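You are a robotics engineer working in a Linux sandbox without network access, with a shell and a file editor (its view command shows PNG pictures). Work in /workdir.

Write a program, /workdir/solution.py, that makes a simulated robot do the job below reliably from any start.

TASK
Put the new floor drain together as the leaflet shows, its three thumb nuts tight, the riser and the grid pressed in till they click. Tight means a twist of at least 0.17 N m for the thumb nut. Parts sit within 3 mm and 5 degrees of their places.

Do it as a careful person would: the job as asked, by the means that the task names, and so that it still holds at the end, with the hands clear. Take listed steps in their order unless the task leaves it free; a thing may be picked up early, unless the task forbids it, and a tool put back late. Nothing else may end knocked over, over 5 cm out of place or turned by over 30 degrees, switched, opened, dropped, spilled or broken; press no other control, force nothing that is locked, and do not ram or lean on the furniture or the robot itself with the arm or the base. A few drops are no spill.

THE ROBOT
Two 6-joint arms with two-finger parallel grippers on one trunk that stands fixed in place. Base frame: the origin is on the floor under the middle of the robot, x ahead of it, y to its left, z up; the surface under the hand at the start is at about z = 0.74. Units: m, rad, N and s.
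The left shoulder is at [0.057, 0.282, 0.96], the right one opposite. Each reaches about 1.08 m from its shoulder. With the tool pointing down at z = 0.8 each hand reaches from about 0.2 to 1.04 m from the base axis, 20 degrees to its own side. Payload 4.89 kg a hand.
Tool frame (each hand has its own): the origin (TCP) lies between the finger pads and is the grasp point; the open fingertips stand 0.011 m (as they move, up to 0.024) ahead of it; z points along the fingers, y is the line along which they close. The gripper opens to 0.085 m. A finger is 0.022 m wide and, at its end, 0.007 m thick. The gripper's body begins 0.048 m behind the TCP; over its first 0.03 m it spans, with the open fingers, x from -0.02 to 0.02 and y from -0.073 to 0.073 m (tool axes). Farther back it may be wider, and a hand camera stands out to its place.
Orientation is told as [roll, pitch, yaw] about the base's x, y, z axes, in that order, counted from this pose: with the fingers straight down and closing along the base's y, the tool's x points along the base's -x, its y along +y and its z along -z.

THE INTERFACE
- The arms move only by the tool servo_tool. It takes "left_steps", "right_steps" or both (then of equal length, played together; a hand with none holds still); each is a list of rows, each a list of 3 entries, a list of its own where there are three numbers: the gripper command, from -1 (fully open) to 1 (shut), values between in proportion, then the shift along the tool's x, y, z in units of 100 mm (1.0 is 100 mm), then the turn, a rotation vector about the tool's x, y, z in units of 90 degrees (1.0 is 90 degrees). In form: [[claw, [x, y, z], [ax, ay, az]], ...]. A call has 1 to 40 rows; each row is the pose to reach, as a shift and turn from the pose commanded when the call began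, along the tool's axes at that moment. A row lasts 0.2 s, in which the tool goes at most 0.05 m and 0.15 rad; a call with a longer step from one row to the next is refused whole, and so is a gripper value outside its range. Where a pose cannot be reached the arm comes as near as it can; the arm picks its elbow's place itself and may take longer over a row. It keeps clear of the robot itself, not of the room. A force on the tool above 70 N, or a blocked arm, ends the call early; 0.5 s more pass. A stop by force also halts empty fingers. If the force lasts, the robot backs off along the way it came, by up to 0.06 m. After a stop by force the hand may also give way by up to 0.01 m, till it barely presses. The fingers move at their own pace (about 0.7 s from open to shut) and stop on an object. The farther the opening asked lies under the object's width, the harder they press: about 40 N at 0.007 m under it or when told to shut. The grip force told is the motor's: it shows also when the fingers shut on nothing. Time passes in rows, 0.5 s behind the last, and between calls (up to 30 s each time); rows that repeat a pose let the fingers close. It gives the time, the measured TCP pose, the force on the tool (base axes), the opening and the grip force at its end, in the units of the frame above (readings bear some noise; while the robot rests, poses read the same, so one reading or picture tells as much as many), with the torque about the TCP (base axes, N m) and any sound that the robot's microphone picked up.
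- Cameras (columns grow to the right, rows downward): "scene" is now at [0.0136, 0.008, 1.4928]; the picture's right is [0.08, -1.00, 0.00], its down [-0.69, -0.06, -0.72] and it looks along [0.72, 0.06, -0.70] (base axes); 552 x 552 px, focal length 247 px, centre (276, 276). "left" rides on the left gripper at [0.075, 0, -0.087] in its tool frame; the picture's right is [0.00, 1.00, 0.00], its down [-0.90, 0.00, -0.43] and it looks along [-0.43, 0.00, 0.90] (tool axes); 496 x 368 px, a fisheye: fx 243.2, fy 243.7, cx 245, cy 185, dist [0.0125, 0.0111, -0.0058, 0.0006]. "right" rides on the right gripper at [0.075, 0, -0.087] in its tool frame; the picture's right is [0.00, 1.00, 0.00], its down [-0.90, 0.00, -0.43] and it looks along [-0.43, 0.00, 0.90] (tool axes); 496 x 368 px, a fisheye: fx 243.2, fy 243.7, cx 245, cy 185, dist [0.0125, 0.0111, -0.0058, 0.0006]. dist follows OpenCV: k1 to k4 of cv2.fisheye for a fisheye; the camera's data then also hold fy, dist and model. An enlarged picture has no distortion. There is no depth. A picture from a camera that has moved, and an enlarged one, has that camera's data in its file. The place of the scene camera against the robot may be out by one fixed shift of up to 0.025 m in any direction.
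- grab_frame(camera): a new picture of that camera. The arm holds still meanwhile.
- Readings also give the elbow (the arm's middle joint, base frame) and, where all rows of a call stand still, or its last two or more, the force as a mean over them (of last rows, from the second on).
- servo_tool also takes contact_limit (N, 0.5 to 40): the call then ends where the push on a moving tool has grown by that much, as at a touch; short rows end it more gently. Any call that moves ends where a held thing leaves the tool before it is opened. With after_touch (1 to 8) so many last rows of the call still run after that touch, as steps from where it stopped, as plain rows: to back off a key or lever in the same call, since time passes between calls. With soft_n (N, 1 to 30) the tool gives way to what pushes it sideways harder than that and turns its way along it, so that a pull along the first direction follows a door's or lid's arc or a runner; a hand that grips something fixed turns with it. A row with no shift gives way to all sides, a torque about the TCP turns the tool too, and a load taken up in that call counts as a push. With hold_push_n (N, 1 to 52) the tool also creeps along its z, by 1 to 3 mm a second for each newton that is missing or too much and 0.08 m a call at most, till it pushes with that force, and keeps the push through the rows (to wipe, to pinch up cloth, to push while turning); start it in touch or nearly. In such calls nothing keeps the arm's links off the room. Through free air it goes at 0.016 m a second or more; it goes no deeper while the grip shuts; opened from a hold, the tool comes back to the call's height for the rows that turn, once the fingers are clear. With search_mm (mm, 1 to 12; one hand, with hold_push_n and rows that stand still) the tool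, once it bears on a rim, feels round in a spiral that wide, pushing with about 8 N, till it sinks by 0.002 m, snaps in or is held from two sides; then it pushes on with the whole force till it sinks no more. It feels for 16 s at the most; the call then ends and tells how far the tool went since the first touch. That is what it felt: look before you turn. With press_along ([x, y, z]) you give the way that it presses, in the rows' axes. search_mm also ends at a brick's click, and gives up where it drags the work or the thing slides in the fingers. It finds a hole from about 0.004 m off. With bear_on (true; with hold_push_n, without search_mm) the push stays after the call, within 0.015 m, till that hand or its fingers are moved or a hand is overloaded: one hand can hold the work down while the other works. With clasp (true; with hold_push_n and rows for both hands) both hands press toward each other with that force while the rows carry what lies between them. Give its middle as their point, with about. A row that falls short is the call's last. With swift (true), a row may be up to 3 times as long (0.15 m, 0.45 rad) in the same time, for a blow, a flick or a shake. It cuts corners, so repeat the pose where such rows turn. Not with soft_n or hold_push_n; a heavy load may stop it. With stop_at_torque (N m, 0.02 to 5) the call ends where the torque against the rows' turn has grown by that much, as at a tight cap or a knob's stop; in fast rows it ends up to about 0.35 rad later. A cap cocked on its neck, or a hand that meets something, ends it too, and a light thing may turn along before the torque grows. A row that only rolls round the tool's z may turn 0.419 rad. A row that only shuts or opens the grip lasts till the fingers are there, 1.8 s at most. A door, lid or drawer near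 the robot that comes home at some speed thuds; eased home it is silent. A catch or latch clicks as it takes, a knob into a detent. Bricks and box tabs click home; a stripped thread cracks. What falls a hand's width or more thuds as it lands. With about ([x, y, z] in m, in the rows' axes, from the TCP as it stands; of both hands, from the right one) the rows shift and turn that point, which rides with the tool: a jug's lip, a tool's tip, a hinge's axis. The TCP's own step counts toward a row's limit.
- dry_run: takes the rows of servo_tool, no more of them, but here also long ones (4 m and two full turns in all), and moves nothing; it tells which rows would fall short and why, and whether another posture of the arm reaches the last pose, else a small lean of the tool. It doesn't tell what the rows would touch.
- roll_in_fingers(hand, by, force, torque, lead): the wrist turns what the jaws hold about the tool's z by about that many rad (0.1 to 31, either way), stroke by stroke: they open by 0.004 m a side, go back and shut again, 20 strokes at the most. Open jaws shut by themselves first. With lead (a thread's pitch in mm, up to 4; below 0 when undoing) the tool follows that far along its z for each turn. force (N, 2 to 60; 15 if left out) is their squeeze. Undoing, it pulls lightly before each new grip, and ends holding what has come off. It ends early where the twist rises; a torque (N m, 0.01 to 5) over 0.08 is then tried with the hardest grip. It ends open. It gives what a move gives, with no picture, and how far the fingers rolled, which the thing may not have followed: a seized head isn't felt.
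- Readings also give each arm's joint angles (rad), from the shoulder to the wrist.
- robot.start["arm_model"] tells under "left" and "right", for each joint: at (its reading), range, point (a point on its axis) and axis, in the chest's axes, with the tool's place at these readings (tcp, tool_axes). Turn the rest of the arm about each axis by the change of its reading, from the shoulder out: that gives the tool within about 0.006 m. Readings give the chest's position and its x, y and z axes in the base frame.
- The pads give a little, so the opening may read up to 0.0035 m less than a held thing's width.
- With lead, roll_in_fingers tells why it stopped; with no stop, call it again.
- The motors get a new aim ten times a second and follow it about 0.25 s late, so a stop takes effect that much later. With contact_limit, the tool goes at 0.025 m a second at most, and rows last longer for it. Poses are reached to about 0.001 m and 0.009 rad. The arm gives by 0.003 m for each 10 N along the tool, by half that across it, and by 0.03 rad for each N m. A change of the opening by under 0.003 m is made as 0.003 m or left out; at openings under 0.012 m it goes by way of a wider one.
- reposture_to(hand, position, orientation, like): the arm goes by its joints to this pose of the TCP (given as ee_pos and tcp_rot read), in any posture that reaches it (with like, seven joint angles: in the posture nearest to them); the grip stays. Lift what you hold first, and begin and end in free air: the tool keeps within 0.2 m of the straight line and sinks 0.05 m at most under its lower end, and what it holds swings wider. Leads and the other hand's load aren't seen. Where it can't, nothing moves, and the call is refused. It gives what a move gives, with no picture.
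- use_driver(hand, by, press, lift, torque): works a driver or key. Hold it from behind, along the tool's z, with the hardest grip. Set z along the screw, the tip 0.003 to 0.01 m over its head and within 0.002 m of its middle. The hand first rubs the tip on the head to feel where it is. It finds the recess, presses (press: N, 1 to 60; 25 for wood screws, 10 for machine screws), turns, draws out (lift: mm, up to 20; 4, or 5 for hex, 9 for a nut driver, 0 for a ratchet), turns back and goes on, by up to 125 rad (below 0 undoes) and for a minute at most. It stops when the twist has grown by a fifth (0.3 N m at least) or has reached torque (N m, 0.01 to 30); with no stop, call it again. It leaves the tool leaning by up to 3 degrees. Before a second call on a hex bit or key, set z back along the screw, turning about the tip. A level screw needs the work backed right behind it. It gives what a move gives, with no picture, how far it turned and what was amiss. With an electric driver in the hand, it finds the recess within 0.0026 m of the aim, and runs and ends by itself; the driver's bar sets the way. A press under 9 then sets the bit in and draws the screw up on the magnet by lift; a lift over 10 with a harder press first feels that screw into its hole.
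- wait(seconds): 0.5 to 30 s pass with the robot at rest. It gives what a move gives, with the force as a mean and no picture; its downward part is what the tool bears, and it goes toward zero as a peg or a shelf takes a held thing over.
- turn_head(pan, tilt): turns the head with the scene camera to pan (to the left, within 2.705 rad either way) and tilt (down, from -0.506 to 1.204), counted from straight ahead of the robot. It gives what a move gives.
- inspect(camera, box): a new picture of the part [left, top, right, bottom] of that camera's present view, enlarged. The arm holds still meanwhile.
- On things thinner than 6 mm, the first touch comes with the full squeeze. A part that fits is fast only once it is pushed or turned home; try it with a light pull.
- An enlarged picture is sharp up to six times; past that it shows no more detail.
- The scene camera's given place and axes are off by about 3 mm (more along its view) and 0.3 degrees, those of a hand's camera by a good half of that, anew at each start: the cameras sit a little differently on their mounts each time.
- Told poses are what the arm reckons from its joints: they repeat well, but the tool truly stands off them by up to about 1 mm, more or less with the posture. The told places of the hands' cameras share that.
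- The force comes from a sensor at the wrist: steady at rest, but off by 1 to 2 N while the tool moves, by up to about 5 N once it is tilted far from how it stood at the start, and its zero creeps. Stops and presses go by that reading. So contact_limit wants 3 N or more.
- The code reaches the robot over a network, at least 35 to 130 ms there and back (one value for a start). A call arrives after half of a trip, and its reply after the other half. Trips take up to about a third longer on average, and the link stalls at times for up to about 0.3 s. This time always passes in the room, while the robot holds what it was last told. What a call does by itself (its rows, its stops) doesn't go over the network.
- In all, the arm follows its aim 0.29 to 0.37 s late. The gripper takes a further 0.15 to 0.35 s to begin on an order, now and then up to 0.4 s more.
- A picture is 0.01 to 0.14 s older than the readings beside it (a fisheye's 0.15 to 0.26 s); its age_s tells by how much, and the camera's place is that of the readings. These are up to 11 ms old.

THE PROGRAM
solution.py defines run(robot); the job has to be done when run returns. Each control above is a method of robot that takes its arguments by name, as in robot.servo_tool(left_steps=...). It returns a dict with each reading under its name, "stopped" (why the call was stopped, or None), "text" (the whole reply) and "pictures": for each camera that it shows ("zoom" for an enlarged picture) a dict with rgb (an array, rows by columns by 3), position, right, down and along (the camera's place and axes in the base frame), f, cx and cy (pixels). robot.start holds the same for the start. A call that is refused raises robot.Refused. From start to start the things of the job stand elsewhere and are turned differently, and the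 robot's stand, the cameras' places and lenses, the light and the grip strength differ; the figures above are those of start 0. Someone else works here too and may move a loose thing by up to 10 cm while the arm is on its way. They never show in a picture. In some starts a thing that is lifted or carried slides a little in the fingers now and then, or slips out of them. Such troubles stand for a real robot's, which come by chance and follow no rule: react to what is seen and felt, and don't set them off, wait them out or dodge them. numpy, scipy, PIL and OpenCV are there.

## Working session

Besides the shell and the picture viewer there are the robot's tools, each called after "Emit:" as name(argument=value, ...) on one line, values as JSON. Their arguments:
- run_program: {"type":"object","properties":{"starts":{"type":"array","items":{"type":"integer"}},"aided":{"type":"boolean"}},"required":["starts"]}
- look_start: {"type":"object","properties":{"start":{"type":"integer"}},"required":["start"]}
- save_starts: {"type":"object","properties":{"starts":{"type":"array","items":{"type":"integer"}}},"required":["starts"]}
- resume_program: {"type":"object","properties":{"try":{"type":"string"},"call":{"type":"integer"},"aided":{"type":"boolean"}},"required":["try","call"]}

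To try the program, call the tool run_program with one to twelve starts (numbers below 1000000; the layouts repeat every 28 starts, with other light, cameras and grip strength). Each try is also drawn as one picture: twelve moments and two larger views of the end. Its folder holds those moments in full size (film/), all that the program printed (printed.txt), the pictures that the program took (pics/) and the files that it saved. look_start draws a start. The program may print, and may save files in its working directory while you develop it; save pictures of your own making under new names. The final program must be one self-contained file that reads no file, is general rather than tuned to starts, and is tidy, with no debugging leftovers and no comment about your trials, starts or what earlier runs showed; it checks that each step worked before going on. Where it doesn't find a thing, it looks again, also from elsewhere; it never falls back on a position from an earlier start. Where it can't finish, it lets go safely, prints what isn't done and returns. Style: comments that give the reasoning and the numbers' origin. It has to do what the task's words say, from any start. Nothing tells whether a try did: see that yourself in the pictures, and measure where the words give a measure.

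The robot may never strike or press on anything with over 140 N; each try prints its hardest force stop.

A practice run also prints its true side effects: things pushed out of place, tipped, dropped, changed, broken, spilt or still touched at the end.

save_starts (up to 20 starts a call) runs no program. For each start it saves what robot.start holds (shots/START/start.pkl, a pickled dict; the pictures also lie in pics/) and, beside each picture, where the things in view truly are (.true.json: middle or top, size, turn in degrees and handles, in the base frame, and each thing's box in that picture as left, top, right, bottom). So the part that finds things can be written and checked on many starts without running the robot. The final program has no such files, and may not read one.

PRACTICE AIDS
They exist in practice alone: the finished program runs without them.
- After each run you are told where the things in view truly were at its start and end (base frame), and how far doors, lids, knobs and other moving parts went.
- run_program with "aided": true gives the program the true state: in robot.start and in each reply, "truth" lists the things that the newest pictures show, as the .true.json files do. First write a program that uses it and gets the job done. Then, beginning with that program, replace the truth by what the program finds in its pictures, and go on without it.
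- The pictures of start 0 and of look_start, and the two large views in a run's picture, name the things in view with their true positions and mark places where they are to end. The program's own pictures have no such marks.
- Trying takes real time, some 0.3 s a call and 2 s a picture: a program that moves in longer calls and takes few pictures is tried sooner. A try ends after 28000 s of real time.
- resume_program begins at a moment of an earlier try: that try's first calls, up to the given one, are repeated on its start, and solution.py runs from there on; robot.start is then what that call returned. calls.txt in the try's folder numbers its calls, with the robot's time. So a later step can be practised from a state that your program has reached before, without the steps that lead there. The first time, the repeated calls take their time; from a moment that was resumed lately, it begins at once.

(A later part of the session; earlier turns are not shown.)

```bash
cd /workdir; cat src/p1_head.py; cat src/p4_table.py
```

```text
"""Puts the floor drain together in the leaflet's order.

Trap cup, seal, clamp ring, three thumb nuts, riser, sieve and grid go onto the loose pot one by one.
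Every part is a body of revolution, so a few tubes describe it; fitting their outline to the pictures
of the hand cameras gives its pose to within a millimetre. Each part is measured on the table, again
in the fingers together with the drain, is lowered by touch, and is then checked on its seat.
Whatever goes wrong raises a Mishap: the hands let go, look afresh, and take the step up again.

Units are m, rad, N and s. Poses are in the robot's base frame unless said otherwise.
"""
from collections import namedtuple
from contextlib import suppress
from dataclasses import dataclass, field, replace
from functools import partial
from itertools import cycle, groupby, product
from operator import itemgetter

import cv2
import numpy as np
from scipy.ndimage import gaussian_filter1d, grey_closing
from scipy.spatial.transform import Rotation

UP = np.array([0.0, 0.0, 1.0])
TABLE = 0.74  # the height of the work surface, as given with the task


# ---------------------------------------------------------------- Geometry

def turn(vector):
    """The rotation matrix of a rotation vector."""
    return Rotation.from_rotvec(vector).as_matrix()


def heading(angle):
    """Level unit vectors at these angles from the x axis."""
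    return np.stack([np.cos(angle), np.sin(angle), np.zeros_like(angle, float)], -1)


def around(count):
    """So many angles, evenly round the circle."""
    return np.arange(count) * 2 * np.pi / count


def unit(vectors):
    return vectors / np.linalg.norm(vectors, axis=-1, keepdims=True)


def apart(a, b):
    """The distance between places, seen from above."""
    return np.linalg.norm(a[..., :2] - b[..., :2], axis=-1)


def wrap(angle, period=2 * np.pi):
    return (angle + period / 2) % period - period / 2


def best_of(options, cost):
    """The option that costs least, or None if each costs infinitely much."""
    costs = [cost(option) for option in options]
    return options[int(np.argmin(costs))] if costs and np.isfinite(min(costs)) else None


class Pose:
    """A place p with axes R (as columns)."""

    def __init__(self, p, R=np.eye(3)):
        self.p, self.R = np.array(p, float), R
        self.x, self.y, self.z = R.T

    def __mul__(self, other):
        return Pose(self.outward(other.p), self.R @ other.R)

    def __add__(self, shift):
        return Pose(self.p + shift, self.R)

    def inverse(self):
        return Pose(-self.p @ self.R, self.R.T)

    def outward(self, points):
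        return points @ self.R.T + self.p

    def inward(self, points):
        return (points - self.p) @ self.R

    def spun(self, angle):
        """The same, turned about its own z."""
        return Pose(self.p, self.R @ turn(angle * UP))

    @property
    def yaw(self):
        return np.arctan2(self.x[1], self.x[0])

    @property
    def tilt(self):
        """The angle between z and straight up: 0 for a part that stands upright."""
        return np.arccos(np.clip(self.z[2], -1, 1))

    @property
    def slant(self):
        """The angle between z and straight down: 0 for a hand whose fingers point down."""
        return np.pi - self.tilt

    @property
    def lean(self):
        """The level rotation vector that takes straight down to z."""
        axis = np.cross(-UP, self.z)
        return axis * self.slant / max(np.linalg.norm(axis), 1e-9)


# ---------------------------------------------------------------- The parts

# A way to hold a part: the pads close on a wall or body of this width, at this radius from the axis
# and this height; the fingertips sink so far past that, but not below the floor; the hand may lean
# about its closing line by so much. Canted by a right angle, it comes from the side and takes the faces.
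Grip = namedtuple('Grip', 'radius width height sink floor lean cant', defaults=[0])


@dataclass(frozen=True)
class Part:
    """A body of revolution. Its pose is that of the middle of its foot, z being up when it is fitted."""
    name: str
    tubes: tuple          # its shape: (inner radius, outer radius, low, high) each
    face: tuple = None    # what it shows from above: inner radius, outer radius, height
    tint: tuple = None    # log(red / green) and log(blue / green), the table counting as white
    shade: float = None   # for grey parts, log brightness against the table's
    grips: tuple = ()     # the first is the one it is fitted with
    seat: float = 0.0     # the height of its foot above the table when fitted
    entry: float = 0.0    # how far above that it can first meet the drain
    slack: float = 0.0    # how far above that it may come to rest and still be in place
    lean: float = 0.0     # the hand's lean that the drain has room for
    turns: int = 36       # in how many ways round it fits
    tilts: tuple = (0,)   # those in which it lies still on a level surface

    @property
    def radius(self):
        return max(tube[1] for tube in self.tubes)

    @property
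    def height(self):
        return max(tube[3] for tube in self.tubes)

    def middle(self, pose):
        return pose.p + self.height / 2 * pose.z

    def rims(self, pose):
        """Points on the outer edges of its tubes."""
        return pose.outward(np.vstack([outer * heading(around(48)) + height * UP
                                       for _, outer, low, high in self.tubes for height in (low, high)]))


# Sizes and colours are measured on the parts themselves, in enlarged pictures and with the fingers.
POT = Part('pot', ((0, .050, 0, .004), (.046, .050, 0, .059), (.046, .076, .050, .056)),
           face=(.066, .076, .056), tint=(-.04, .03), shade=-0.6,
           grips=(Grip(.061, .030, .056, .006, .050, 0.4),))
# The pot's mouth leaves the fingers little room, so the cup is held by its top 11 mm.
CUP = Part('trap cup', ((0, .0272, 0, .002), (.0255, .028, .002, .044)),
           face=(0, .028, .025), tint=(-.55, -.03),
           grips=(Grip(0, .056, .040, .007, .002, 1.1), Grip(0, .056, .024, .008, .002, 2.2),
                  Grip(0, .056, .004, .007, .002, np.pi), Grip(.023, .044, .022, .007, -1, 0.6, np.pi / 2)),
           seat=.004, entry=.055, slack=.002, tilts=(0, np.pi / 2))
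SEAL = Part('seal', ((.0524, .0595, 0, .0018), (.0505, .0595, .0018, .005)),
            face=(.0505, .0595, .003), tint=(0, 0), shade=-1.2,
            grips=(Grip(.0547, .0095, .005, .0042, .0007, 0.2), Grip(.0547, .0095, .0025, .006, -1, 1.3)),
            seat=.056, entry=.019, slack=.005)
RING = Part('clamp ring', ((.0487, .076, 0, .002), (.0458, .076, .002, .008)),
            face=(.046, .076, .006), tint=(-.48, .48),
            grips=(Grip(.0603, .030, .008, .0073, .0007, 0.4), Grip(.0603, .030, .004, .007, -1, 1.3)),
            seat=.061, entry=.014, slack=.004, turns=3)
# A nut comes to rest on the stud's top, 6 mm above its seat, till it is turned. Fallen, it may lie on
# the edges of collar and body, at 0.91 rad; the shallow grip is for one that lies close on the ring.
NUT = Part('thumb nut', ((0, .008, 0, .005), (0, .012, .005, .017)),
           face=(0, .012, .014), tint=(.26, -1.2),
           grips=(Grip(0, .024, .011, .006, .001, np.pi), Grip(0, .024, .011, .002, .001, np.pi)),
           seat=.069, entry=.006, slack=.008, tilts=(0, 0.91, np.pi / 2, np.pi))
RISER = Part('riser', ((0, .0175, 0, .042), (0, .0445, .042, .049), (.043, .0445, .049, .052),
                      (.043, .0502, .052, .079), (.047, .0502, .079, .084)),
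             face=(.02, .050, .07), tint=(.04, -.1),
             grips=(Grip(.0465, .0085, .080, .016, .058, 0.9), Grip(0, .035, .018, .008, .001, np.pi)),
             seat=.018, entry=.055, slack=.008)
SIEVE = Part('sieve', ((0, .040, 0, .0012), (.0395, .0413, .0012, .014), (0, .007, 0, .029)),
             face=(0, .0415, .010), tint=(.64, -.82),
             grips=(Grip(0, .014, .022, .012, .010, 1.1), Grip(.036, .014, .007, .005, -1, 0.5, 1.75)),
             seat=.067, entry=.036, slack=.004, lean=.28)
# The leaflet has the grid's bars square to the outlet.
GRID = Part('grid', ((0, .044, 0, .0025), (0, .0468, .0025, .0048), (0, .014, 0, .017)),
            face=(.036, .0465, .004), tint=(.04, -.1),
            grips=(Grip(0, .028, .013, .007, .006, 1.0), Grip(.042, .0048, .0024, .005, -1, 0.3, 2.04)),
            seat=.097, entry=.006, slack=.006, lean=.21, turns=4, tilts=(0, np.pi))
ORDER = (CUP, SEAL, RING, NUT, NUT, NUT, RISER, SIEVE, GRID)

# The pot's x points along its outlet; its three studs stand 60, 180 and 300 degrees from there.
STUDS = np.radians([60, 180, 300])
STUD_CIRCLE = 0.064
STUD = Part('stud', ((0, .003, .056, .075),))
OUTLET = Part('outlet', ((0, .023, .050, .098),))
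OUTLET_PLACE = Pose([0, 0, .025], turn(np.array([0, np.pi / 2, 0])))
# On the riser, which has its colour, the grid is told by its holes and measured by its light and shade.
HOLES = Part('holes', ((.018, .035, 0, .0048),), tint=GRID.tint)
GRID_ON_RISER = replace(GRID, shade=0.35)
REST = Part('rest', ((0, .085, 0, .012),))  # seal and ring lie ready on a wooden stand each
ROD = Part('leaflet', ((0, .02, -.22, .22),))  # as an obstacle, the leaflet is a row of these


def fingertip(opening):
    """How far the fingertips stand ahead of the TCP: they swing on 57 mm links, from 11 mm when open."""
    return min(0.024, 0.011 + np.sqrt(0.05714 ** 2 - (opening / 2 - 0.004925) ** 2) - 0.043045)


# ---------------------------------------------------------------- Room for the hands

def bounds(part, pose):
    """The upright cylinder round a part: x, y, top, radius, bottom."""
    rims, middle = part.rims(pose), part.middle(pose)
    return (*middle[:2], rims[:, 2].max(), apart(rims, middle).max(), rims[:, 2].min())


def posts_of(placed):
    """Parts with their poses as posts that stand on the table: x, y, top, radius."""
    return np.reshape([bounds(part, pose)[:4] for part, pose in placed], (-1, 4))


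def tubes_of(placed):
    """Parts with their poses as tubes: place, axis, inner and outer radius, low, high."""
    return np.reshape([(*pose.p, *pose.z, *tube) for part, pose in placed for tube in part.tubes], (-1, 10))


def distances(points, tubes):
    """How far each point is from the nearest tube; less than zero inside one."""
    way = points[..., None, :] - tubes[:, :3]
    along = np.sum(way * tubes[:, 3:6], -1)
    out = np.sqrt(np.maximum(np.sum(way ** 2, -1) - along ** 2, 0))
    inner, outer, low, high = tubes[:, 6:].T
    beyond = np.stack([np.maximum(inner - out, out - outer), np.maximum(low - along, along - high)])
    return np.min(np.hypot(*np.maximum(beyond, 0)) + np.minimum(beyond.max(0), 0), -1, initial=1.0)


def gaps(points, tubes):
    """The same, with the table counted in."""
    return np.minimum(distances(points, tubes), points[..., 2] - TABLE)


def clearance(balls, tubes):
    """The least gap between balls and tubes."""
    return np.min(distances(balls[:, :3], tubes) - balls[:, 3])


def headroom(discs, posts, margin=0.012):
    """How far each set of level discs has to rise to pass over the posts."""
    near = apart(discs[..., None, :], posts) < discs[..., 3:] + posts[:, 3] + margin
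    return np.max((posts[:, 2] + margin - discs[..., 2:3]) * near, axis=(-1, -2), initial=0)


LEANS = (0, 0.12, 0.2, 0.28, 0.4, 0.5, 0.6, 0.7, 0.8, 0.9, 1.0, 1.1, 1.3, 1.6, 1.9, 2.05, 2.2, 2.5, 2.8, 3.1)
MOST_SLANT = 1.12  # slanted farther, the wrist comes down to the table


def ways_to_hold(part, pose, grip, leans=LEANS):
    """Poses of the tool for a grip, each with its lean against the part's axis."""
    leans = sorted({sign * lean for lean in leans if lean <= grip.lean for sign in (1, -1)})
    tip = fingertip(grip.width)
    for angle, hand, lean in product(around(24), (1, -1) if grip.radius else (1,), leans):
        axes = turn(grip.cant * heading(angle + np.pi / 2)) @ hand_axes(angle + hand * np.pi / 2, lean * heading(angle))
        end = grip.radius * heading(angle) + grip.height * UP + grip.sink * axes[:, 2]
        if abs(lean) < np.pi / 2:  # leaning, a corner of the 22 mm wide finger comes lowest
            end[2] = max(end[2], grip.floor + 0.011 * abs(np.sin(lean)))
        tool = pose * Pose(end - tip * axes[:, 2], axes)
        if tool.slant < MOST_SLANT:
            corner = tool.p[2] + tip * tool.z[2] - 0.011 * abs(tool.x[2]) - (grip.width / 2 + 0.015) * abs(tool.y[2])
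            if corner > TABLE - (0.005 if part is NUT else 0.01):  # raised by more, the pads would miss the part
                yield tool + max(TABLE + 0.0007 - corner, 0) * UP, max(abs(lean), grip.cant)


def burden(arm, tool, opening, tubes, twist=0.0):
    """How unwelcome a pose of the hand is; infinite if it is out of reach or something is in the way.

    The other arm, where it waits, takes up 0.2 m all round.

    The weights put an upright hand first, then room round it, then a bent arm and the wanted twist.
    """
    stretch = max(arm.stretch(tool), arm.stretch(tool + 0.03 * UP))
    if stretch > STRETCH or tool.slant > MOST_SLANT or abs(arm.twist(tool)) > TWIST:
        return np.inf
    balls = arm.balls(tool, opening)
    heights = balls[:, 2] - balls[:, 3] - TABLE
    gap = min(clearance(balls, tubes), heights[16:].min())
    if gap < 0.0005 or heights.min() < 0 or np.min(apart(balls, arm.home.p * [1, -1, 1]) - balls[:, 3]) < 0.2:
        return np.inf
    return (6 * tool.slant + 0.03 / min(gap + 0.003, 0.028) + 20 * max(stretch - 0.78, 0)
            + 0.2 * abs(arm.twist(tool) - twist))
```

```bash
cd /workdir; cat src/p2_vision.py
```

```text
# ---------------------------------------------------------------- Seeing

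# How far a fit may stray from the pose it starts at: along x, y, z (m) and about them (rad).
ON_TABLE = (0.01, 0.01, 1e-4, 1e-4, 1e-4, 1e-4)
LEVEL = (0.01, 0.01, 0.002, 1e-4, 1e-4, 1e-4)
ANY_HEIGHT = (0.01, 0.01, 0.01, 1e-4, 1e-4, 1e-4)
IN_HAND = (0.005, 0.005, 0.005, 0.05, 0.05, 1e-4)
ANY_HEADING = (0.01, 0.01, 0.005, 1e-4, 1e-4, 0.4)
ANY_WAY = (0.01, 0.01, 0.01, 0.4, 0.4, 0.4)
GOOD_FIT = 0.5  # the share of an outline that has to lie on edges; a true fit has 0.6 to 1


def covers(part, pose, eye, points, reach=np.inf):
    """Which rays from the eye through the points meet the part, within reach times their length."""
    start = pose.inward(eye)
    way = pose.inward(points) - start
    rise = np.where(np.abs(way[..., 2]) < 1e-9, 1e-9, way[..., 2])
    nearest = -(way[..., :2] @ start[:2]) / np.maximum((way[..., :2] ** 2).sum(-1), 1e-12)

    def radius(t):
        return np.linalg.norm(start[:2] + t[..., None] * way[..., :2], axis=-1)

    hit = np.zeros(points.shape[:-1], bool)
    for inner, outer, low, high in part.tubes:
        first, last = np.sort([(low - start[2]) / rise, (high - start[2]) / rise], axis=0)
        first, last = np.maximum(first, 0), np.minimum(last, reach)
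        hit |= ((first <= last) & (radius(np.clip(nearest, first, last)) <= outer)
                & (np.maximum(radius(first), radius(last)) >= inner))
    return hit


def outline(part, pose, eye):
    """Points of the part's silhouette, with the directions out of it and along it."""
    angles = around(120)
    circles = [(r, h) for inner, outer, low, high in part.tubes for r in (inner, outer) if r
               for h in np.linspace(low, high, 2 + int((high - low) / 0.005))]
    points = pose.outward(np.vstack([r * heading(angles) + h * UP for r, h in circles]))
    along = np.tile(heading(angles + np.pi / 2), (len(circles), 1)) @ pose.R.T
    across = unit(np.cross(points - eye, along))
    before, behind = (covers(part, pose, eye, points + s * across) for s in (-5e-5, 5e-5))
    edge = before != behind
    out = across * np.where(before, 1, -1)[:, None]
    if part is NUT:  # brass that faces down mirrors what it stands on, and shows no colour
        edge &= out[:, 2] > -0.12
    return points[edge], out[edge], along[edge]


class Camera:
    """Where things fall in a hand camera's picture, and what stands before them."""

    def __init__(self, lens, place, tool, opening, screens):
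        self.lens, self.place, self.tool, self.opening = lens, place, tool, opening
        self.eye = place.p
        self.screens = list(screens)  # parts that may hide something, with their poses

    def pixels(self, points):
        lens = self.lens
        x, y, z = np.moveaxis(self.place.inward(points), -1, 0)
        if lens.get('model') == 'fisheye':
            off_axis = np.maximum(np.hypot(x, y), 1e-9)
            angle = np.arctan2(off_axis, z)
            scale = angle * np.polyval([*lens['dist'][::-1], 1], angle ** 2) / off_axis
        else:
            scale = 1 / np.maximum(z, 1e-6)
        return lens['cx'] + lens['f'] * x * scale, lens['cy'] + lens.get('fy', lens['f']) * y * scale

    def shows(self, points):
        """Which points are in the picture, and hidden neither by the hand nor by a screen."""
        u, v = self.pixels(points)
        rows, columns = self.lens['rgb'].shape[:2]
        shown = (u > 2) & (u < columns - 2) & (v > 2) & (v < rows - 2)
        shown &= unit(points - self.eye) @ self.place.z > 0.5  # the fisheye is black past 60 degrees
        # Each ray is tested where it crosses five slices of the gripper: its given sizes, and 2 mm to spare.
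        eye, ends, tip = self.tool.inward(self.eye), self.tool.inward(points), fingertip(self.opening)
        for x in (0.02, 0.012, 0.004, -0.004, -0.012):
            share = (eye[0] - x) / np.maximum(eye[0] - ends[..., 0], 1e-6)
            side = np.abs(eye[1] + share * (ends[..., 1] - eye[1])) - self.opening / 2
            back = tip - (eye[2] + share * (ends[..., 2] - eye[2]))
            finger = (x < 0.02) & (back > -0.002) & (side > -0.002) & (side < np.where(back < 0.016, 0.010, 0.017))
            knuckle = ((back > 0.036) & (side < np.minimum(back - 0.012, 0.075 - self.opening / 2))
                       & ((side > -0.002 - (back - 0.036) * self.opening / 0.1) | (back > tip + 0.045)))
            shown &= ~((share < 1.02) & (finger | knuckle))
        for part, pose in self.screens:
            shown &= ~covers(part, pose, self.eye, points, 0.99)
        return shown


class View(Camera):
    """A picture, and the measurements that can be made in it."""

    def __init__(self, picture, white, offset, tool, opening, screens=()):
        axes = np.transpose([picture['right'], picture['down'], picture['along']])
        super().__init__(picture, Pose(picture['position'] + tool.R @ offset, axes), tool, opening, screens)
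        # In logarithms against the table's colour, the light's strength and cast drop out. The blur takes
        # out the grain, and the added 2 % keeps the noise in black from counting as colour.
        colours = cv2.GaussianBlur(picture['rgb'].astype(np.float32), (0, 0), 0.7)
        self.logs = np.log(colours / np.float32(white) + 0.02)
        self.light = self.logs.mean(2)
        self.tint = self.logs[..., [0, 2]] - self.logs[..., [1]]
        self.glare = np.clip((colours[..., :2].min(2) - 240) / 12, 0, 1)  # red and green nearly at 255
        self.likenesses = {}

    def sample(self, image, points):
        u, v = (np.float32(c - 0.5).reshape(len(points), -1) for c in self.pixels(points))
        values = cv2.remap(image, u, v, cv2.INTER_LINEAR, borderMode=cv2.BORDER_REPLICATE)
        return values.reshape(points.shape[:-1] + image.shape[2:])

    def span(self, length, height=0.0):
        """About how many pixels a length covers at this height over the table."""
        return length * self.lens['f'] / (self.eye[2] - TABLE - height)

    def disc(self, width, height=0.0):
        return cv2.getStructuringElement(cv2.MORPH_ELLIPSE, (int(self.span(width, height)) | 1,) * 2)

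    def likeness(self, part):
        """An image that is near 1 where the picture has the part's colour and near 0 on the table."""
        if part not in self.likenesses:
            tint = np.float32(part.tint)
            size = np.linalg.norm(tint)
            if part.shade:
                like = self.light / np.float32(part.shade)
            elif part is HOLES:  # dark spots in something cream; the disc is wider than one hole
                disc = self.disc(0.014, GRID.seat)
                like = np.clip(2 * cv2.morphologyEx(self.light, cv2.MORPH_BLACKHAT, disc) - 0.4, 0, 1)
                like *= cv2.morphologyEx(self.likeness(GRID), cv2.MORPH_CLOSE, disc).clip(0, 1)
            elif size > 0.2:  # a strong colour is told by its tint alone
                like = np.clip(1 - np.linalg.norm(self.tint - tint, axis=2) / size, 0, 1)
                if part is CUP:  # it casts its colour on the dark walls of the pot
                    like *= np.clip((self.light + 2) / 0.6, 0, 1)
                if part is NUT and self.glare.mean() < 0.25:  # a lamp's image bleaches the brass
                    like = np.maximum(like, self.glare)
            else:  # cream: a little warm and bright, and not the fringe of something much warmer
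                warmth = self.tint @ tint / size ** 2
                pale = np.clip((4 - cv2.dilate(warmth, np.ones((5, 5)))) / 1.5, 0, 1)
                like = np.clip(warmth, 0, 1.2) * pale * np.clip(2 * (self.light + 1.3), 0, 1)
            self.likenesses[part] = like
        return self.likenesses[part]

    def evidence(self, part):
        """The likeness for a blind search: without what is known to have the same colour."""
        like = self.likeness(part)
        if part is SEAL:  # a dark, grey line under 2 cm wide, unlike the pot and the fingers
            like = 2 * cv2.morphologyEx(like, cv2.MORPH_TOPHAT, self.disc(0.02))
            like -= np.clip(np.linalg.norm(self.tint, axis=2) / 0.2 - 1, 0, 2)
        if part is HOLES:
            like = 2.5 * cv2.GaussianBlur(like, (0, 0), self.span(0.003, GRID.seat))
        like = np.clip(like, 0, 1)
        masks = [other.rims(pose) for other, pose in self.screens
                 if other is ROD or (other.tint == part.tint and part is not HOLES)]
        masks += [pose.outward(0.046 * heading(around(24)) + POT.height * UP)
                  for other, pose in self.screens if other is POT and part is SEAL]
        for mask in masks:  # 0.2 speaks neither for the part nor much against it
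            cv2.fillConvexPoly(like, cv2.convexHull(np.int32(np.transpose(self.pixels(mask)).clip(-5000, 5000))), 0.2)
        like[[0, -1]] = like[:, [0, -1]] = 0.2
        return cv2.GaussianBlur(like, (0, 0), self.span(0.002))

    def edges(self, part, pose, search):
        """Looks for the part's edges near its outline.

        Returns a row for each point in sight, and the count of those that are not. A row holds how the
        point moves outward with the pose (six numbers), how far out the edge lies, how clear that is
        (0 to 1), how far it was looked for, and the size of a pixel there.
        """
        pixel = np.linalg.norm(pose.p - self.eye) / self.lens['f']
        width = max(search, 4 * pixel)
        points, out, along = outline(part, pose, self.eye)
        shown = self.shows(points + 3 * pixel * out) & self.shows(points - pixel * out)
        if part is CUP:  # deep in the pot, it is too dark to show its colour
            shown &= self.sample(self.light, points - 0.0015 * out) > -1.5
        if not shown.any():
            return np.zeros((0, 10)), len(shown)
        points, out, along = points[shown], out[shown], along[shown]
        offsets, gap = np.linspace(-1.5 * width, 1.5 * width, 61, retstep=True)
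        lines = points[:, None] + offsets[:, None] * out[:, None]
        like = self.likeness(part)  # averaged over five pixels along the edge, against the grain
        profile = np.mean([self.sample(like, lines + s * pixel * along[:, None]) for s in range(-2, 3)], 0)
        blur = max(pixel, width / 12) / gap
        drop = -3 * blur * gaussian_filter1d(profile, blur, order=1, mode='nearest')
        if part.shade and pixel < 0.0007:
            # A grey part may be lighter than its own shadow: close up, sharpness counts more than sign.
            sharp = drop - gaussian_filter1d(drop, 4 * blur, mode='nearest')
            drop = 2.5 * np.maximum(sharp, -0.6 * sharp)
        # Of several edges the nearer counts more; a parabola places it between the samples.
        best = np.argmax(drop * np.exp(-0.5 * (offsets / width) ** 2), 1).clip(1, 59)
        before, peak, after = (drop[np.arange(len(best)), best + k] for k in (-1, 0, 1))
        between = (before - after) / np.minimum(2 * (before - 2 * peak + after), -1e-9)
        return np.column_stack([out, np.cross(points - pose.p, out), offsets[best] + gap * between.clip(-1, 1),
                                np.clip(peak / 0.4, 0, 1), np.tile([width, pixel], (len(best), 1))]), np.sum(~shown)

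    def is_grey(self, part, pose):
        """Whether the picture is without colour where a grey part would be; coloured parts have tints over 0.5."""
        wall = pose.outward(part.grips[0].radius * heading(around(36)) + part.face[2] * UP)
        shown = self.shows(wall)
        grey = np.linalg.norm(self.sample(self.tint, wall) - part.tint, axis=1) < 0.25
        return np.sum(grey & shown) >= 0.7 * np.sum(shown)

    def bore(self, nut):
        """Whether a nut's dark bore shows where it should: 1 if so, -1 if not, 0 if neither end is in sight."""
        facing = unit(self.eye - NUT.middle(nut)) @ nut.z
        end = NUT.height * UP * (facing > 0)
        # The bore's radius is 3 mm and the collar's 8 mm, so these circles stay on hole and face.
        hole, face = (nut.outward(end + radius * heading(around(12))) for radius in (0.001, 0.0055))
        darker = np.mean(self.sample(self.light, face) - self.sample(self.light, hole))
        return np.clip(darker / 0.3 - 1, -1, 1) * np.clip(2 * abs(facing) - 0.3, 0, 1) * self.shows(face).mean()

    def find(self, part, middle, reach):
        """Places at the middle's height and within reach of it where the part seems to stand upright."""
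        inner, outer, height = part.face
        cell = 0.003 if reach > 0.3 else 0.002  # about two pixels, from afar and from near
        span = np.arange(-reach - outer - 0.01, reach + outer + 0.01, cell)
        grid = middle + np.dstack([*np.meshgrid(span, span), np.full((len(span),) * 2, height)])
        like = self.likeness(part)
        if part.shade:
            like = like - np.clip(np.linalg.norm(self.tint, axis=2) / 0.2 - 1, 0, 1)
        shown = np.float32(self.shows(grid))
        like = self.sample(like, grid) * shown
        # On this map from above, the part's face has to stand out from a 9 mm band round it.
        half = int((outer + 0.009) / cell)
        radius = np.hypot(*np.mgrid[-half:half + 1, -half:half + 1]) * cell
        means, enough = [], apart(grid, middle) < reach
        for zone in ((radius >= inner) & (radius < outer), (radius > outer) & (radius <= half * cell)):
            kernel = np.float32(zone / zone.sum())
            share = cv2.filter2D(shown, -1, kernel)
            means.append(cv2.filter2D(like, -1, kernel) / np.maximum(share, 1e-3))
            enough &= share > 0.4  # of the zone is in sight
        score = (means[0] - means[1]) * enough
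        places = []
        while len(places) < 8 and score.max() > 0.25:
            peak = grid[np.unravel_index(score.argmax(), score.shape)]
            places.append(Pose(peak - height * UP))
            score[apart(grid, peak) < 0.018] = 0  # two nuts, the smallest parts, can't stand this close
        return places

    def pin_strength(self, tops, pose, radius, length):
        """How clearly a round pin or hole, along the pose's z, shows with its top at each place."""
        side = unit(np.cross(tops - self.eye, pose.z))[:, None]
        depths = np.arange(0.002, length, 0.002)[:, None]
        rim = np.broadcast_to(heading(around(16)) @ pose.R.T, (len(tops), 16, 3))
        out = np.hstack([rim, *(np.repeat(s * side, len(depths), 1) for s in (1, -1))])
        points = tops[:, None] + radius * out - np.vstack([np.zeros((16, 1)), depths, depths]) * pose.z
        step = self.sample(self.logs, points + 0.0005 * out) - self.sample(self.logs, points - 0.0005 * out)
        return np.mean(np.tanh(np.linalg.norm(step, axis=2) / 0.4) * self.shows(points), 1)

    def align_pins(self, pose, pins, within=np.pi / 3):
        """The pose, turned till pins or holes show at its stud places, and how clearly they do.

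        Each pin is the angle of its stud place, the height of its top, its radius and its length.
        """
        angles = np.arange(-within, within, 0.0035)  # steps of 0.2 mm on the studs' circle
        strength = sum(self.pin_strength(pose.outward(STUD_CIRCLE * heading(angles + stud) + top * UP), pose, *size)
                       for stud, top, *size in pins)
        strength = gaussian_filter1d(strength, 1.5, mode='nearest')
        return pose.spun(angles[strength.argmax()]), strength.max() - np.median(strength)

    def align_holes(self, ring):
        """The clamp ring's pose, turned till its stud places lie on its 7 mm holes."""
        return self.align_pins(ring, [(stud, RING.height, 0.0035, 0) for stud in STUDS])[0]

    def align_bars(self, grid):
        """The grid's pose, turned till its x runs along a bar."""
        span = np.arange(-0.035, 0.035, 0.0005)
        x, y = np.meshgrid(span, span)
        points = grid.outward(np.dstack([x, y, np.full_like(x, 0.0048)]))
        slope_y, slope_x = np.gradient(cv2.GaussianBlur(self.sample(self.light, points), (0, 0), 1))
        # The bars show between the knob and the rim, from 22 to 34 mm out.
        slope = (slope_x + 1j * slope_y)[(np.abs(np.hypot(x, y) - 0.028) < 0.006) & self.shows(points)]
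        # The bars' edges face four ways, which add up once their angles are taken four times.
        return grid.spun(np.angle(np.sum(slope ** 4 / (np.abs(slope) ** 2 + 1e-9))) / 4)

    def align(self, part, pose):
        """The pose, turned the right way round if that matters for the part."""
        return self.align_holes(pose) if part is RING else self.align_bars(pose) if part is GRID else pose

    def outlet_edges(self, pot, covering):
        """How sharp an edge there is (0 to 1) at each point in sight of the outlet's outline; shadows have none."""
        points, out, _ = outline(OUTLET, pot * OUTLET_PLACE, self.eye)
        camera = Camera(self.lens, self.place, self.tool, self.opening, covering)
        shown = camera.shows(points + 0.002 * out) & camera.shows(points - 0.002 * out)
        light = self.sample(self.light, points[:, None] + np.linspace(-0.004, 0.004, 17)[:, None] * out[:, None])[shown]
        sharp = 2 * (light[:, 3:-1] - light[:, 1:-3]) - (light[:, 4:] - light[:, :-4])
        return np.minimum(np.abs(sharp).max(1) / 0.25, 1)


def fit(views, part, pose, spread, search=0.008):
    """Moves the pose till the part's outline lies on its edges; returns it and the share that does."""
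    prior, moved = 1 / np.array(spread) ** 2, np.zeros(6)
    for narrowing in (1, 1, 0.5, 0.25, 0.12, 0):  # the search closes in, down to four pixels
        rows, hidden = zip(*(view.edges(part, pose, search * narrowing) for view in views))
        rows, hidden = np.vstack(rows), sum(hidden)
        if len(rows) < max(12, 0.25 * hidden):
            return pose, 0.0
        slope, (found, trust, width, pixel) = rows[:, :6], rows[:, 6:].T
        step = np.zeros(6)
        for share in (1, 0.5, 0.3, 0.2, 0.15, 0.15):  # edges that disagree with the rest lose their weight
            scale = np.maximum(share * width, pixel)
            weight = trust / (1 + ((found - slope @ step) / scale) ** 2) ** 2 / (3 * scale) ** 2
            weighted = slope.T * weight
            step = np.linalg.solve(weighted @ slope + np.diag(prior), weighted @ found - prior * moved)
        moved += step
        pose = Pose(pose.p + step[:3], turn(step[3:]) @ pose.R)
    if part in (POT, SEAL) and not all(view.is_grey(part, pose) for view in views):
        return pose, 0.0
    # An edge agrees within a pixel and a half. Hidden points count a little against the fit, as they prove nothing.
    agree = np.sum(trust * (np.abs(found - slope @ step) < np.maximum(1.5 * pixel, 0.0005)))
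    return pose, agree / (len(rows) + 0.25 * hidden)


def search(views, part, box):
    """Poses, any way up, that lay the part's body on its colour and a halo round it off that; the best first.

    The box gives the least and the greatest x and y. 6000 random poses through places of the right
    colour are scored, and the best 120 climb by ever smaller random steps. The seed is fixed, so the
    same pictures give the same answer.
    """
    random = np.random.default_rng(0)
    count = 24 if part in (SEAL, RING, HOLES) else 12
    body = np.vstack([max(outer - 0.003, (inner + outer) / 2) * heading(around(count) + share)
                      + (low + share * (high - low) - part.height / 2) * UP
                      for inner, outer, low, high in part.tubes for share in (0.25, 0.75)])
    halo = np.vstack([radius * heading(around(count)) + ((low + high) / 2 - part.height / 2) * UP
                      for inner, outer, low, high in part.tubes
                      for radius in (outer + 0.006, inner - 0.006)[:1 + (part in (SEAL, RING))]])
    if part is HOLES:
        body, halo = (np.vstack([inner * heading(around(count)), outer * heading(around(count) + np.pi / count)])
                      for inner, outer in ((0.022, 0.031), (0.006, 0.042)))
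    maps = [view.evidence(part) for view in views]
    solids = tubes_of([screen for screen in views[0].screens if screen[0] is POT])

    def support(points):
        return np.mean([view.sample(evidence, points) for view, evidence in zip(views, maps)], 0)

    def score(places, turns):
        """The halo weighs less, as the part itself may cover some of it; 1 cm inside table or pot costs nearly all."""
        points, beside = (places[:, None] + probes @ turns.as_matrix().transpose(0, 2, 1) for probes in (body, halo))
        sunk = np.minimum(gaps(points, solids).min(1), 0)
        return support(points).mean(1) - 0.6 * support(beside).mean(1) + 80 * sunk

    seeds = random.uniform((*box[0], TABLE), (*box[1], TABLE + 0.14), (600, 200, 3))
    seeds = seeds.reshape(-1, 3)[np.argsort(-support(seeds), axis=None)[:300 if apart(*box) > 0.3 else 3000]]
    turns = Rotation.from_rotvec(unit(random.normal(size=(6000, 3))) * random.uniform(0, np.pi, (6000, 1)))
    places = random.choice(seeds, 6000) - turns.apply(random.choice(body, 6000))
    best = np.argsort(-score(places, turns))[:120]
    places, turns = places[best], turns[best]
    for size in np.geomspace(0.4, 0.03, 14):
        tries = np.repeat(np.arange(120), 16)
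        steps = size * random.normal(size=(len(tries), 6)) * (np.arange(len(tries)) % 16 > 0)[:, None]
        places = places[tries] + 0.4 * part.radius * steps[:, :3]
        turns = Rotation.from_rotvec(steps[:, 3:]) * turns[tries]
        scores = score(places, turns).reshape(120, 16)
        best = scores.argmax(1) + 16 * np.arange(120)
        places, turns = places[best], turns[best]
    poses = []
    for k in np.argsort(-scores.max(1)):
        pose = Pose(places[k], turns[int(k)].as_matrix())
        known = any(np.linalg.norm(pose.p - other.p) < 0.01 and abs(pose.z @ other.z) > 0.95 for other in poses)
        if scores[k].max() > 0.15 and not known:
            poses.append(pose)
    return [pose + -part.height / 2 * pose.z for pose in poses]


def flipped(part, pose):
    """The pose with the part's ends exchanged."""
    return pose * Pose(part.height * UP, np.diag([1.0, -1.0, -1.0]))


def discern(views, part, pose):
    """The pose of a part that lies near the given one, any way up, and the quality of its fit."""
    solids = tubes_of([screen for screen in views[0].screens if screen[0] not in (STUD, CUP)])

    def attempt(start, spread, bonus=0.0):
        """A fit and its merit: a part neither sinks into something nor floats, though it may lie on a rest.

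        The merit is on the quality's scale, where the bonuses are just enough to break a tie.
        """
        found, quality = fit(views, part, start, spread, 0.005)
        gap = gaps(part.rims(found), solids).min()
        if part in (SIEVE, GRID) and found.z[2] > 0:  # flat as they are, they seldom turn over in a fall
            bonus += 0.05
        if part is NUT:  # it has much the same outline any way up, but the bore shows where its axis is
            bonus += 0.2 * np.mean([view.bore(found) for view in views])
        sunk = -0.003 if part is NUT and abs(found.z[2]) < 0.9 else -0.001  # a knurled edge looks rounded off
        doubt = np.interp(gap, (-0.05, sunk, 0.001, 0.004, REST.height + 0.002, 0.1), (4, 0, 0, 0.15, 0.15, 2))
        return quality + bonus - doubt, found, quality

    def resting(near):
        """Outlines tell little of a stubby part's tilt, so those in which it lies still are preferred."""
        middle, bottom = part.middle(near), max(part.rims(near)[:, 2].min(), TABLE)
        for tilt in part.tilts:
            for yaw in around(8 if 0 < tilt < np.pi else 1):
                start = Pose((0, 0, 0), turn(tilt * heading(yaw)))
                start += [*(middle - part.middle(start))[:2], bottom - part.rims(start)[:, 2].min()]
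                yield attempt(start, ANY_HEADING, 0.08)

    box = part.middle(pose)[:2] + [[-0.08], [0.08]]  # about as much as the enlarged views take in
    if part is GRID:
        for start in search(views, HOLES, box)[:1]:
            upright = start if start.z[2] > 0 else flipped(HOLES, start)
            found, quality = fit(views, GRID_ON_RISER, upright, ANY_WAY, 0.004)
            if quality > 0.6 and part.middle(found)[2] > TABLE + GRID.seat:
                return found, quality
    starts = search(views, part, box)[:6]
    starts += [flipped(part, start) for start in starts if part not in (CUP, SEAL, RING)]
    tries = sorted((attempt(start, ANY_WAY) for start in [pose, *starts]), key=itemgetter(0), reverse=True)
    pivot = Pose(np.average([(low + high) / 2 for _, _, low, high in part.tubes],
                            weights=[outer ** 2 * (high - low) for _, outer, low, high in part.tubes]) * UP)
    for k, kick in zip(cycle(range(min(len(tries), 4))), np.random.default_rng(0).normal(size=(64, 6))):
        if tries[0][2] < 0.75:  # a fit may have caught only some of the edges, so the best four are shaken
            start = tries[k][1] * pivot * Pose(0.003 * kick[:3], turn(0.3 * kick[3:])) * pivot.inverse()
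            tries[k] = max(tries[k], attempt(start, ANY_WAY), key=itemgetter(0))
            tries.sort(key=itemgetter(0), reverse=True)
    _, found, quality = max([tries[0], *resting(tries[0][1])], key=itemgetter(0))
    if found.z[2] < 0 and part in (CUP, SEAL, RING):  # their outlines are the same either way up
        found = flipped(part, found)
    if part is CUP:
        # Its inside is dark, about -1.3, and its underside as bright as the table. Where neither end
        # shows, it is taken to lie as it was laid down.
        end = found.outward(0.018 * heading(around(24)) + CUP.height * UP)
        closed = np.median([view.sample(view.light, end) for view in views]) > -0.5
        if closed if found.tilt < 1.1 else found.z @ pose.z < 0:
            found = flipped(part, found)
    return found + max(TABLE - part.rims(found)[:, 2].min(), 0) * UP, quality


def leaflet_face(across, up):
    """Points of the leaflet's front, from the middle of its foot: it leans back by 20 degrees."""
    return np.stack(np.broadcast_arrays(up * np.sin(0.35), across, up * np.cos(0.35)), -1).reshape(-1, 3)


def find_leaflet(views):
    """Where the leaflet, a tent card with a front of 0.42 by 0.28 m, stands; None if it isn't seen."""
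    across, up = np.linspace(-0.19, 0.19, 9), np.linspace(0.03, 0.25, 5)
    inside, outside = (np.vstack([leaflet_face(across, s), leaflet_face(0.21 - s, up), leaflet_face(s - 0.21, up)])
                       for s in (0.012, -0.012))
    # It is looked for behind the work, in steps as wide as the bands inside and outside its edge.
    feet = np.array(list(product(np.arange(0.75, 1.3, 0.012), np.arange(-0.45, 0.45, 0.012), [TABLE])))[:, None]
    brights = [cv2.GaussianBlur(view.likeness(GRID) + view.light, (0, 0), 1.5) for view in views]
    best, leaflet = 0.1, None
    for yaw in np.arange(-0.5, 0.51, 0.05):  # its paper is brighter and warmer than what is round it
        on, off = (feet + points @ turn(yaw * UP).T for points in (inside, outside))
        score = np.mean([np.clip(view.sample(bright, on) - view.sample(bright, off), -0.6, 0.6)
                         * view.shows(on) * view.shows(off) for view, bright in zip(views, brights)], (0, 2))
        if score.max() > best:
            best, leaflet = score.max(), Pose(feet[score.argmax(), 0], turn(yaw * UP))
    return leaflet
```

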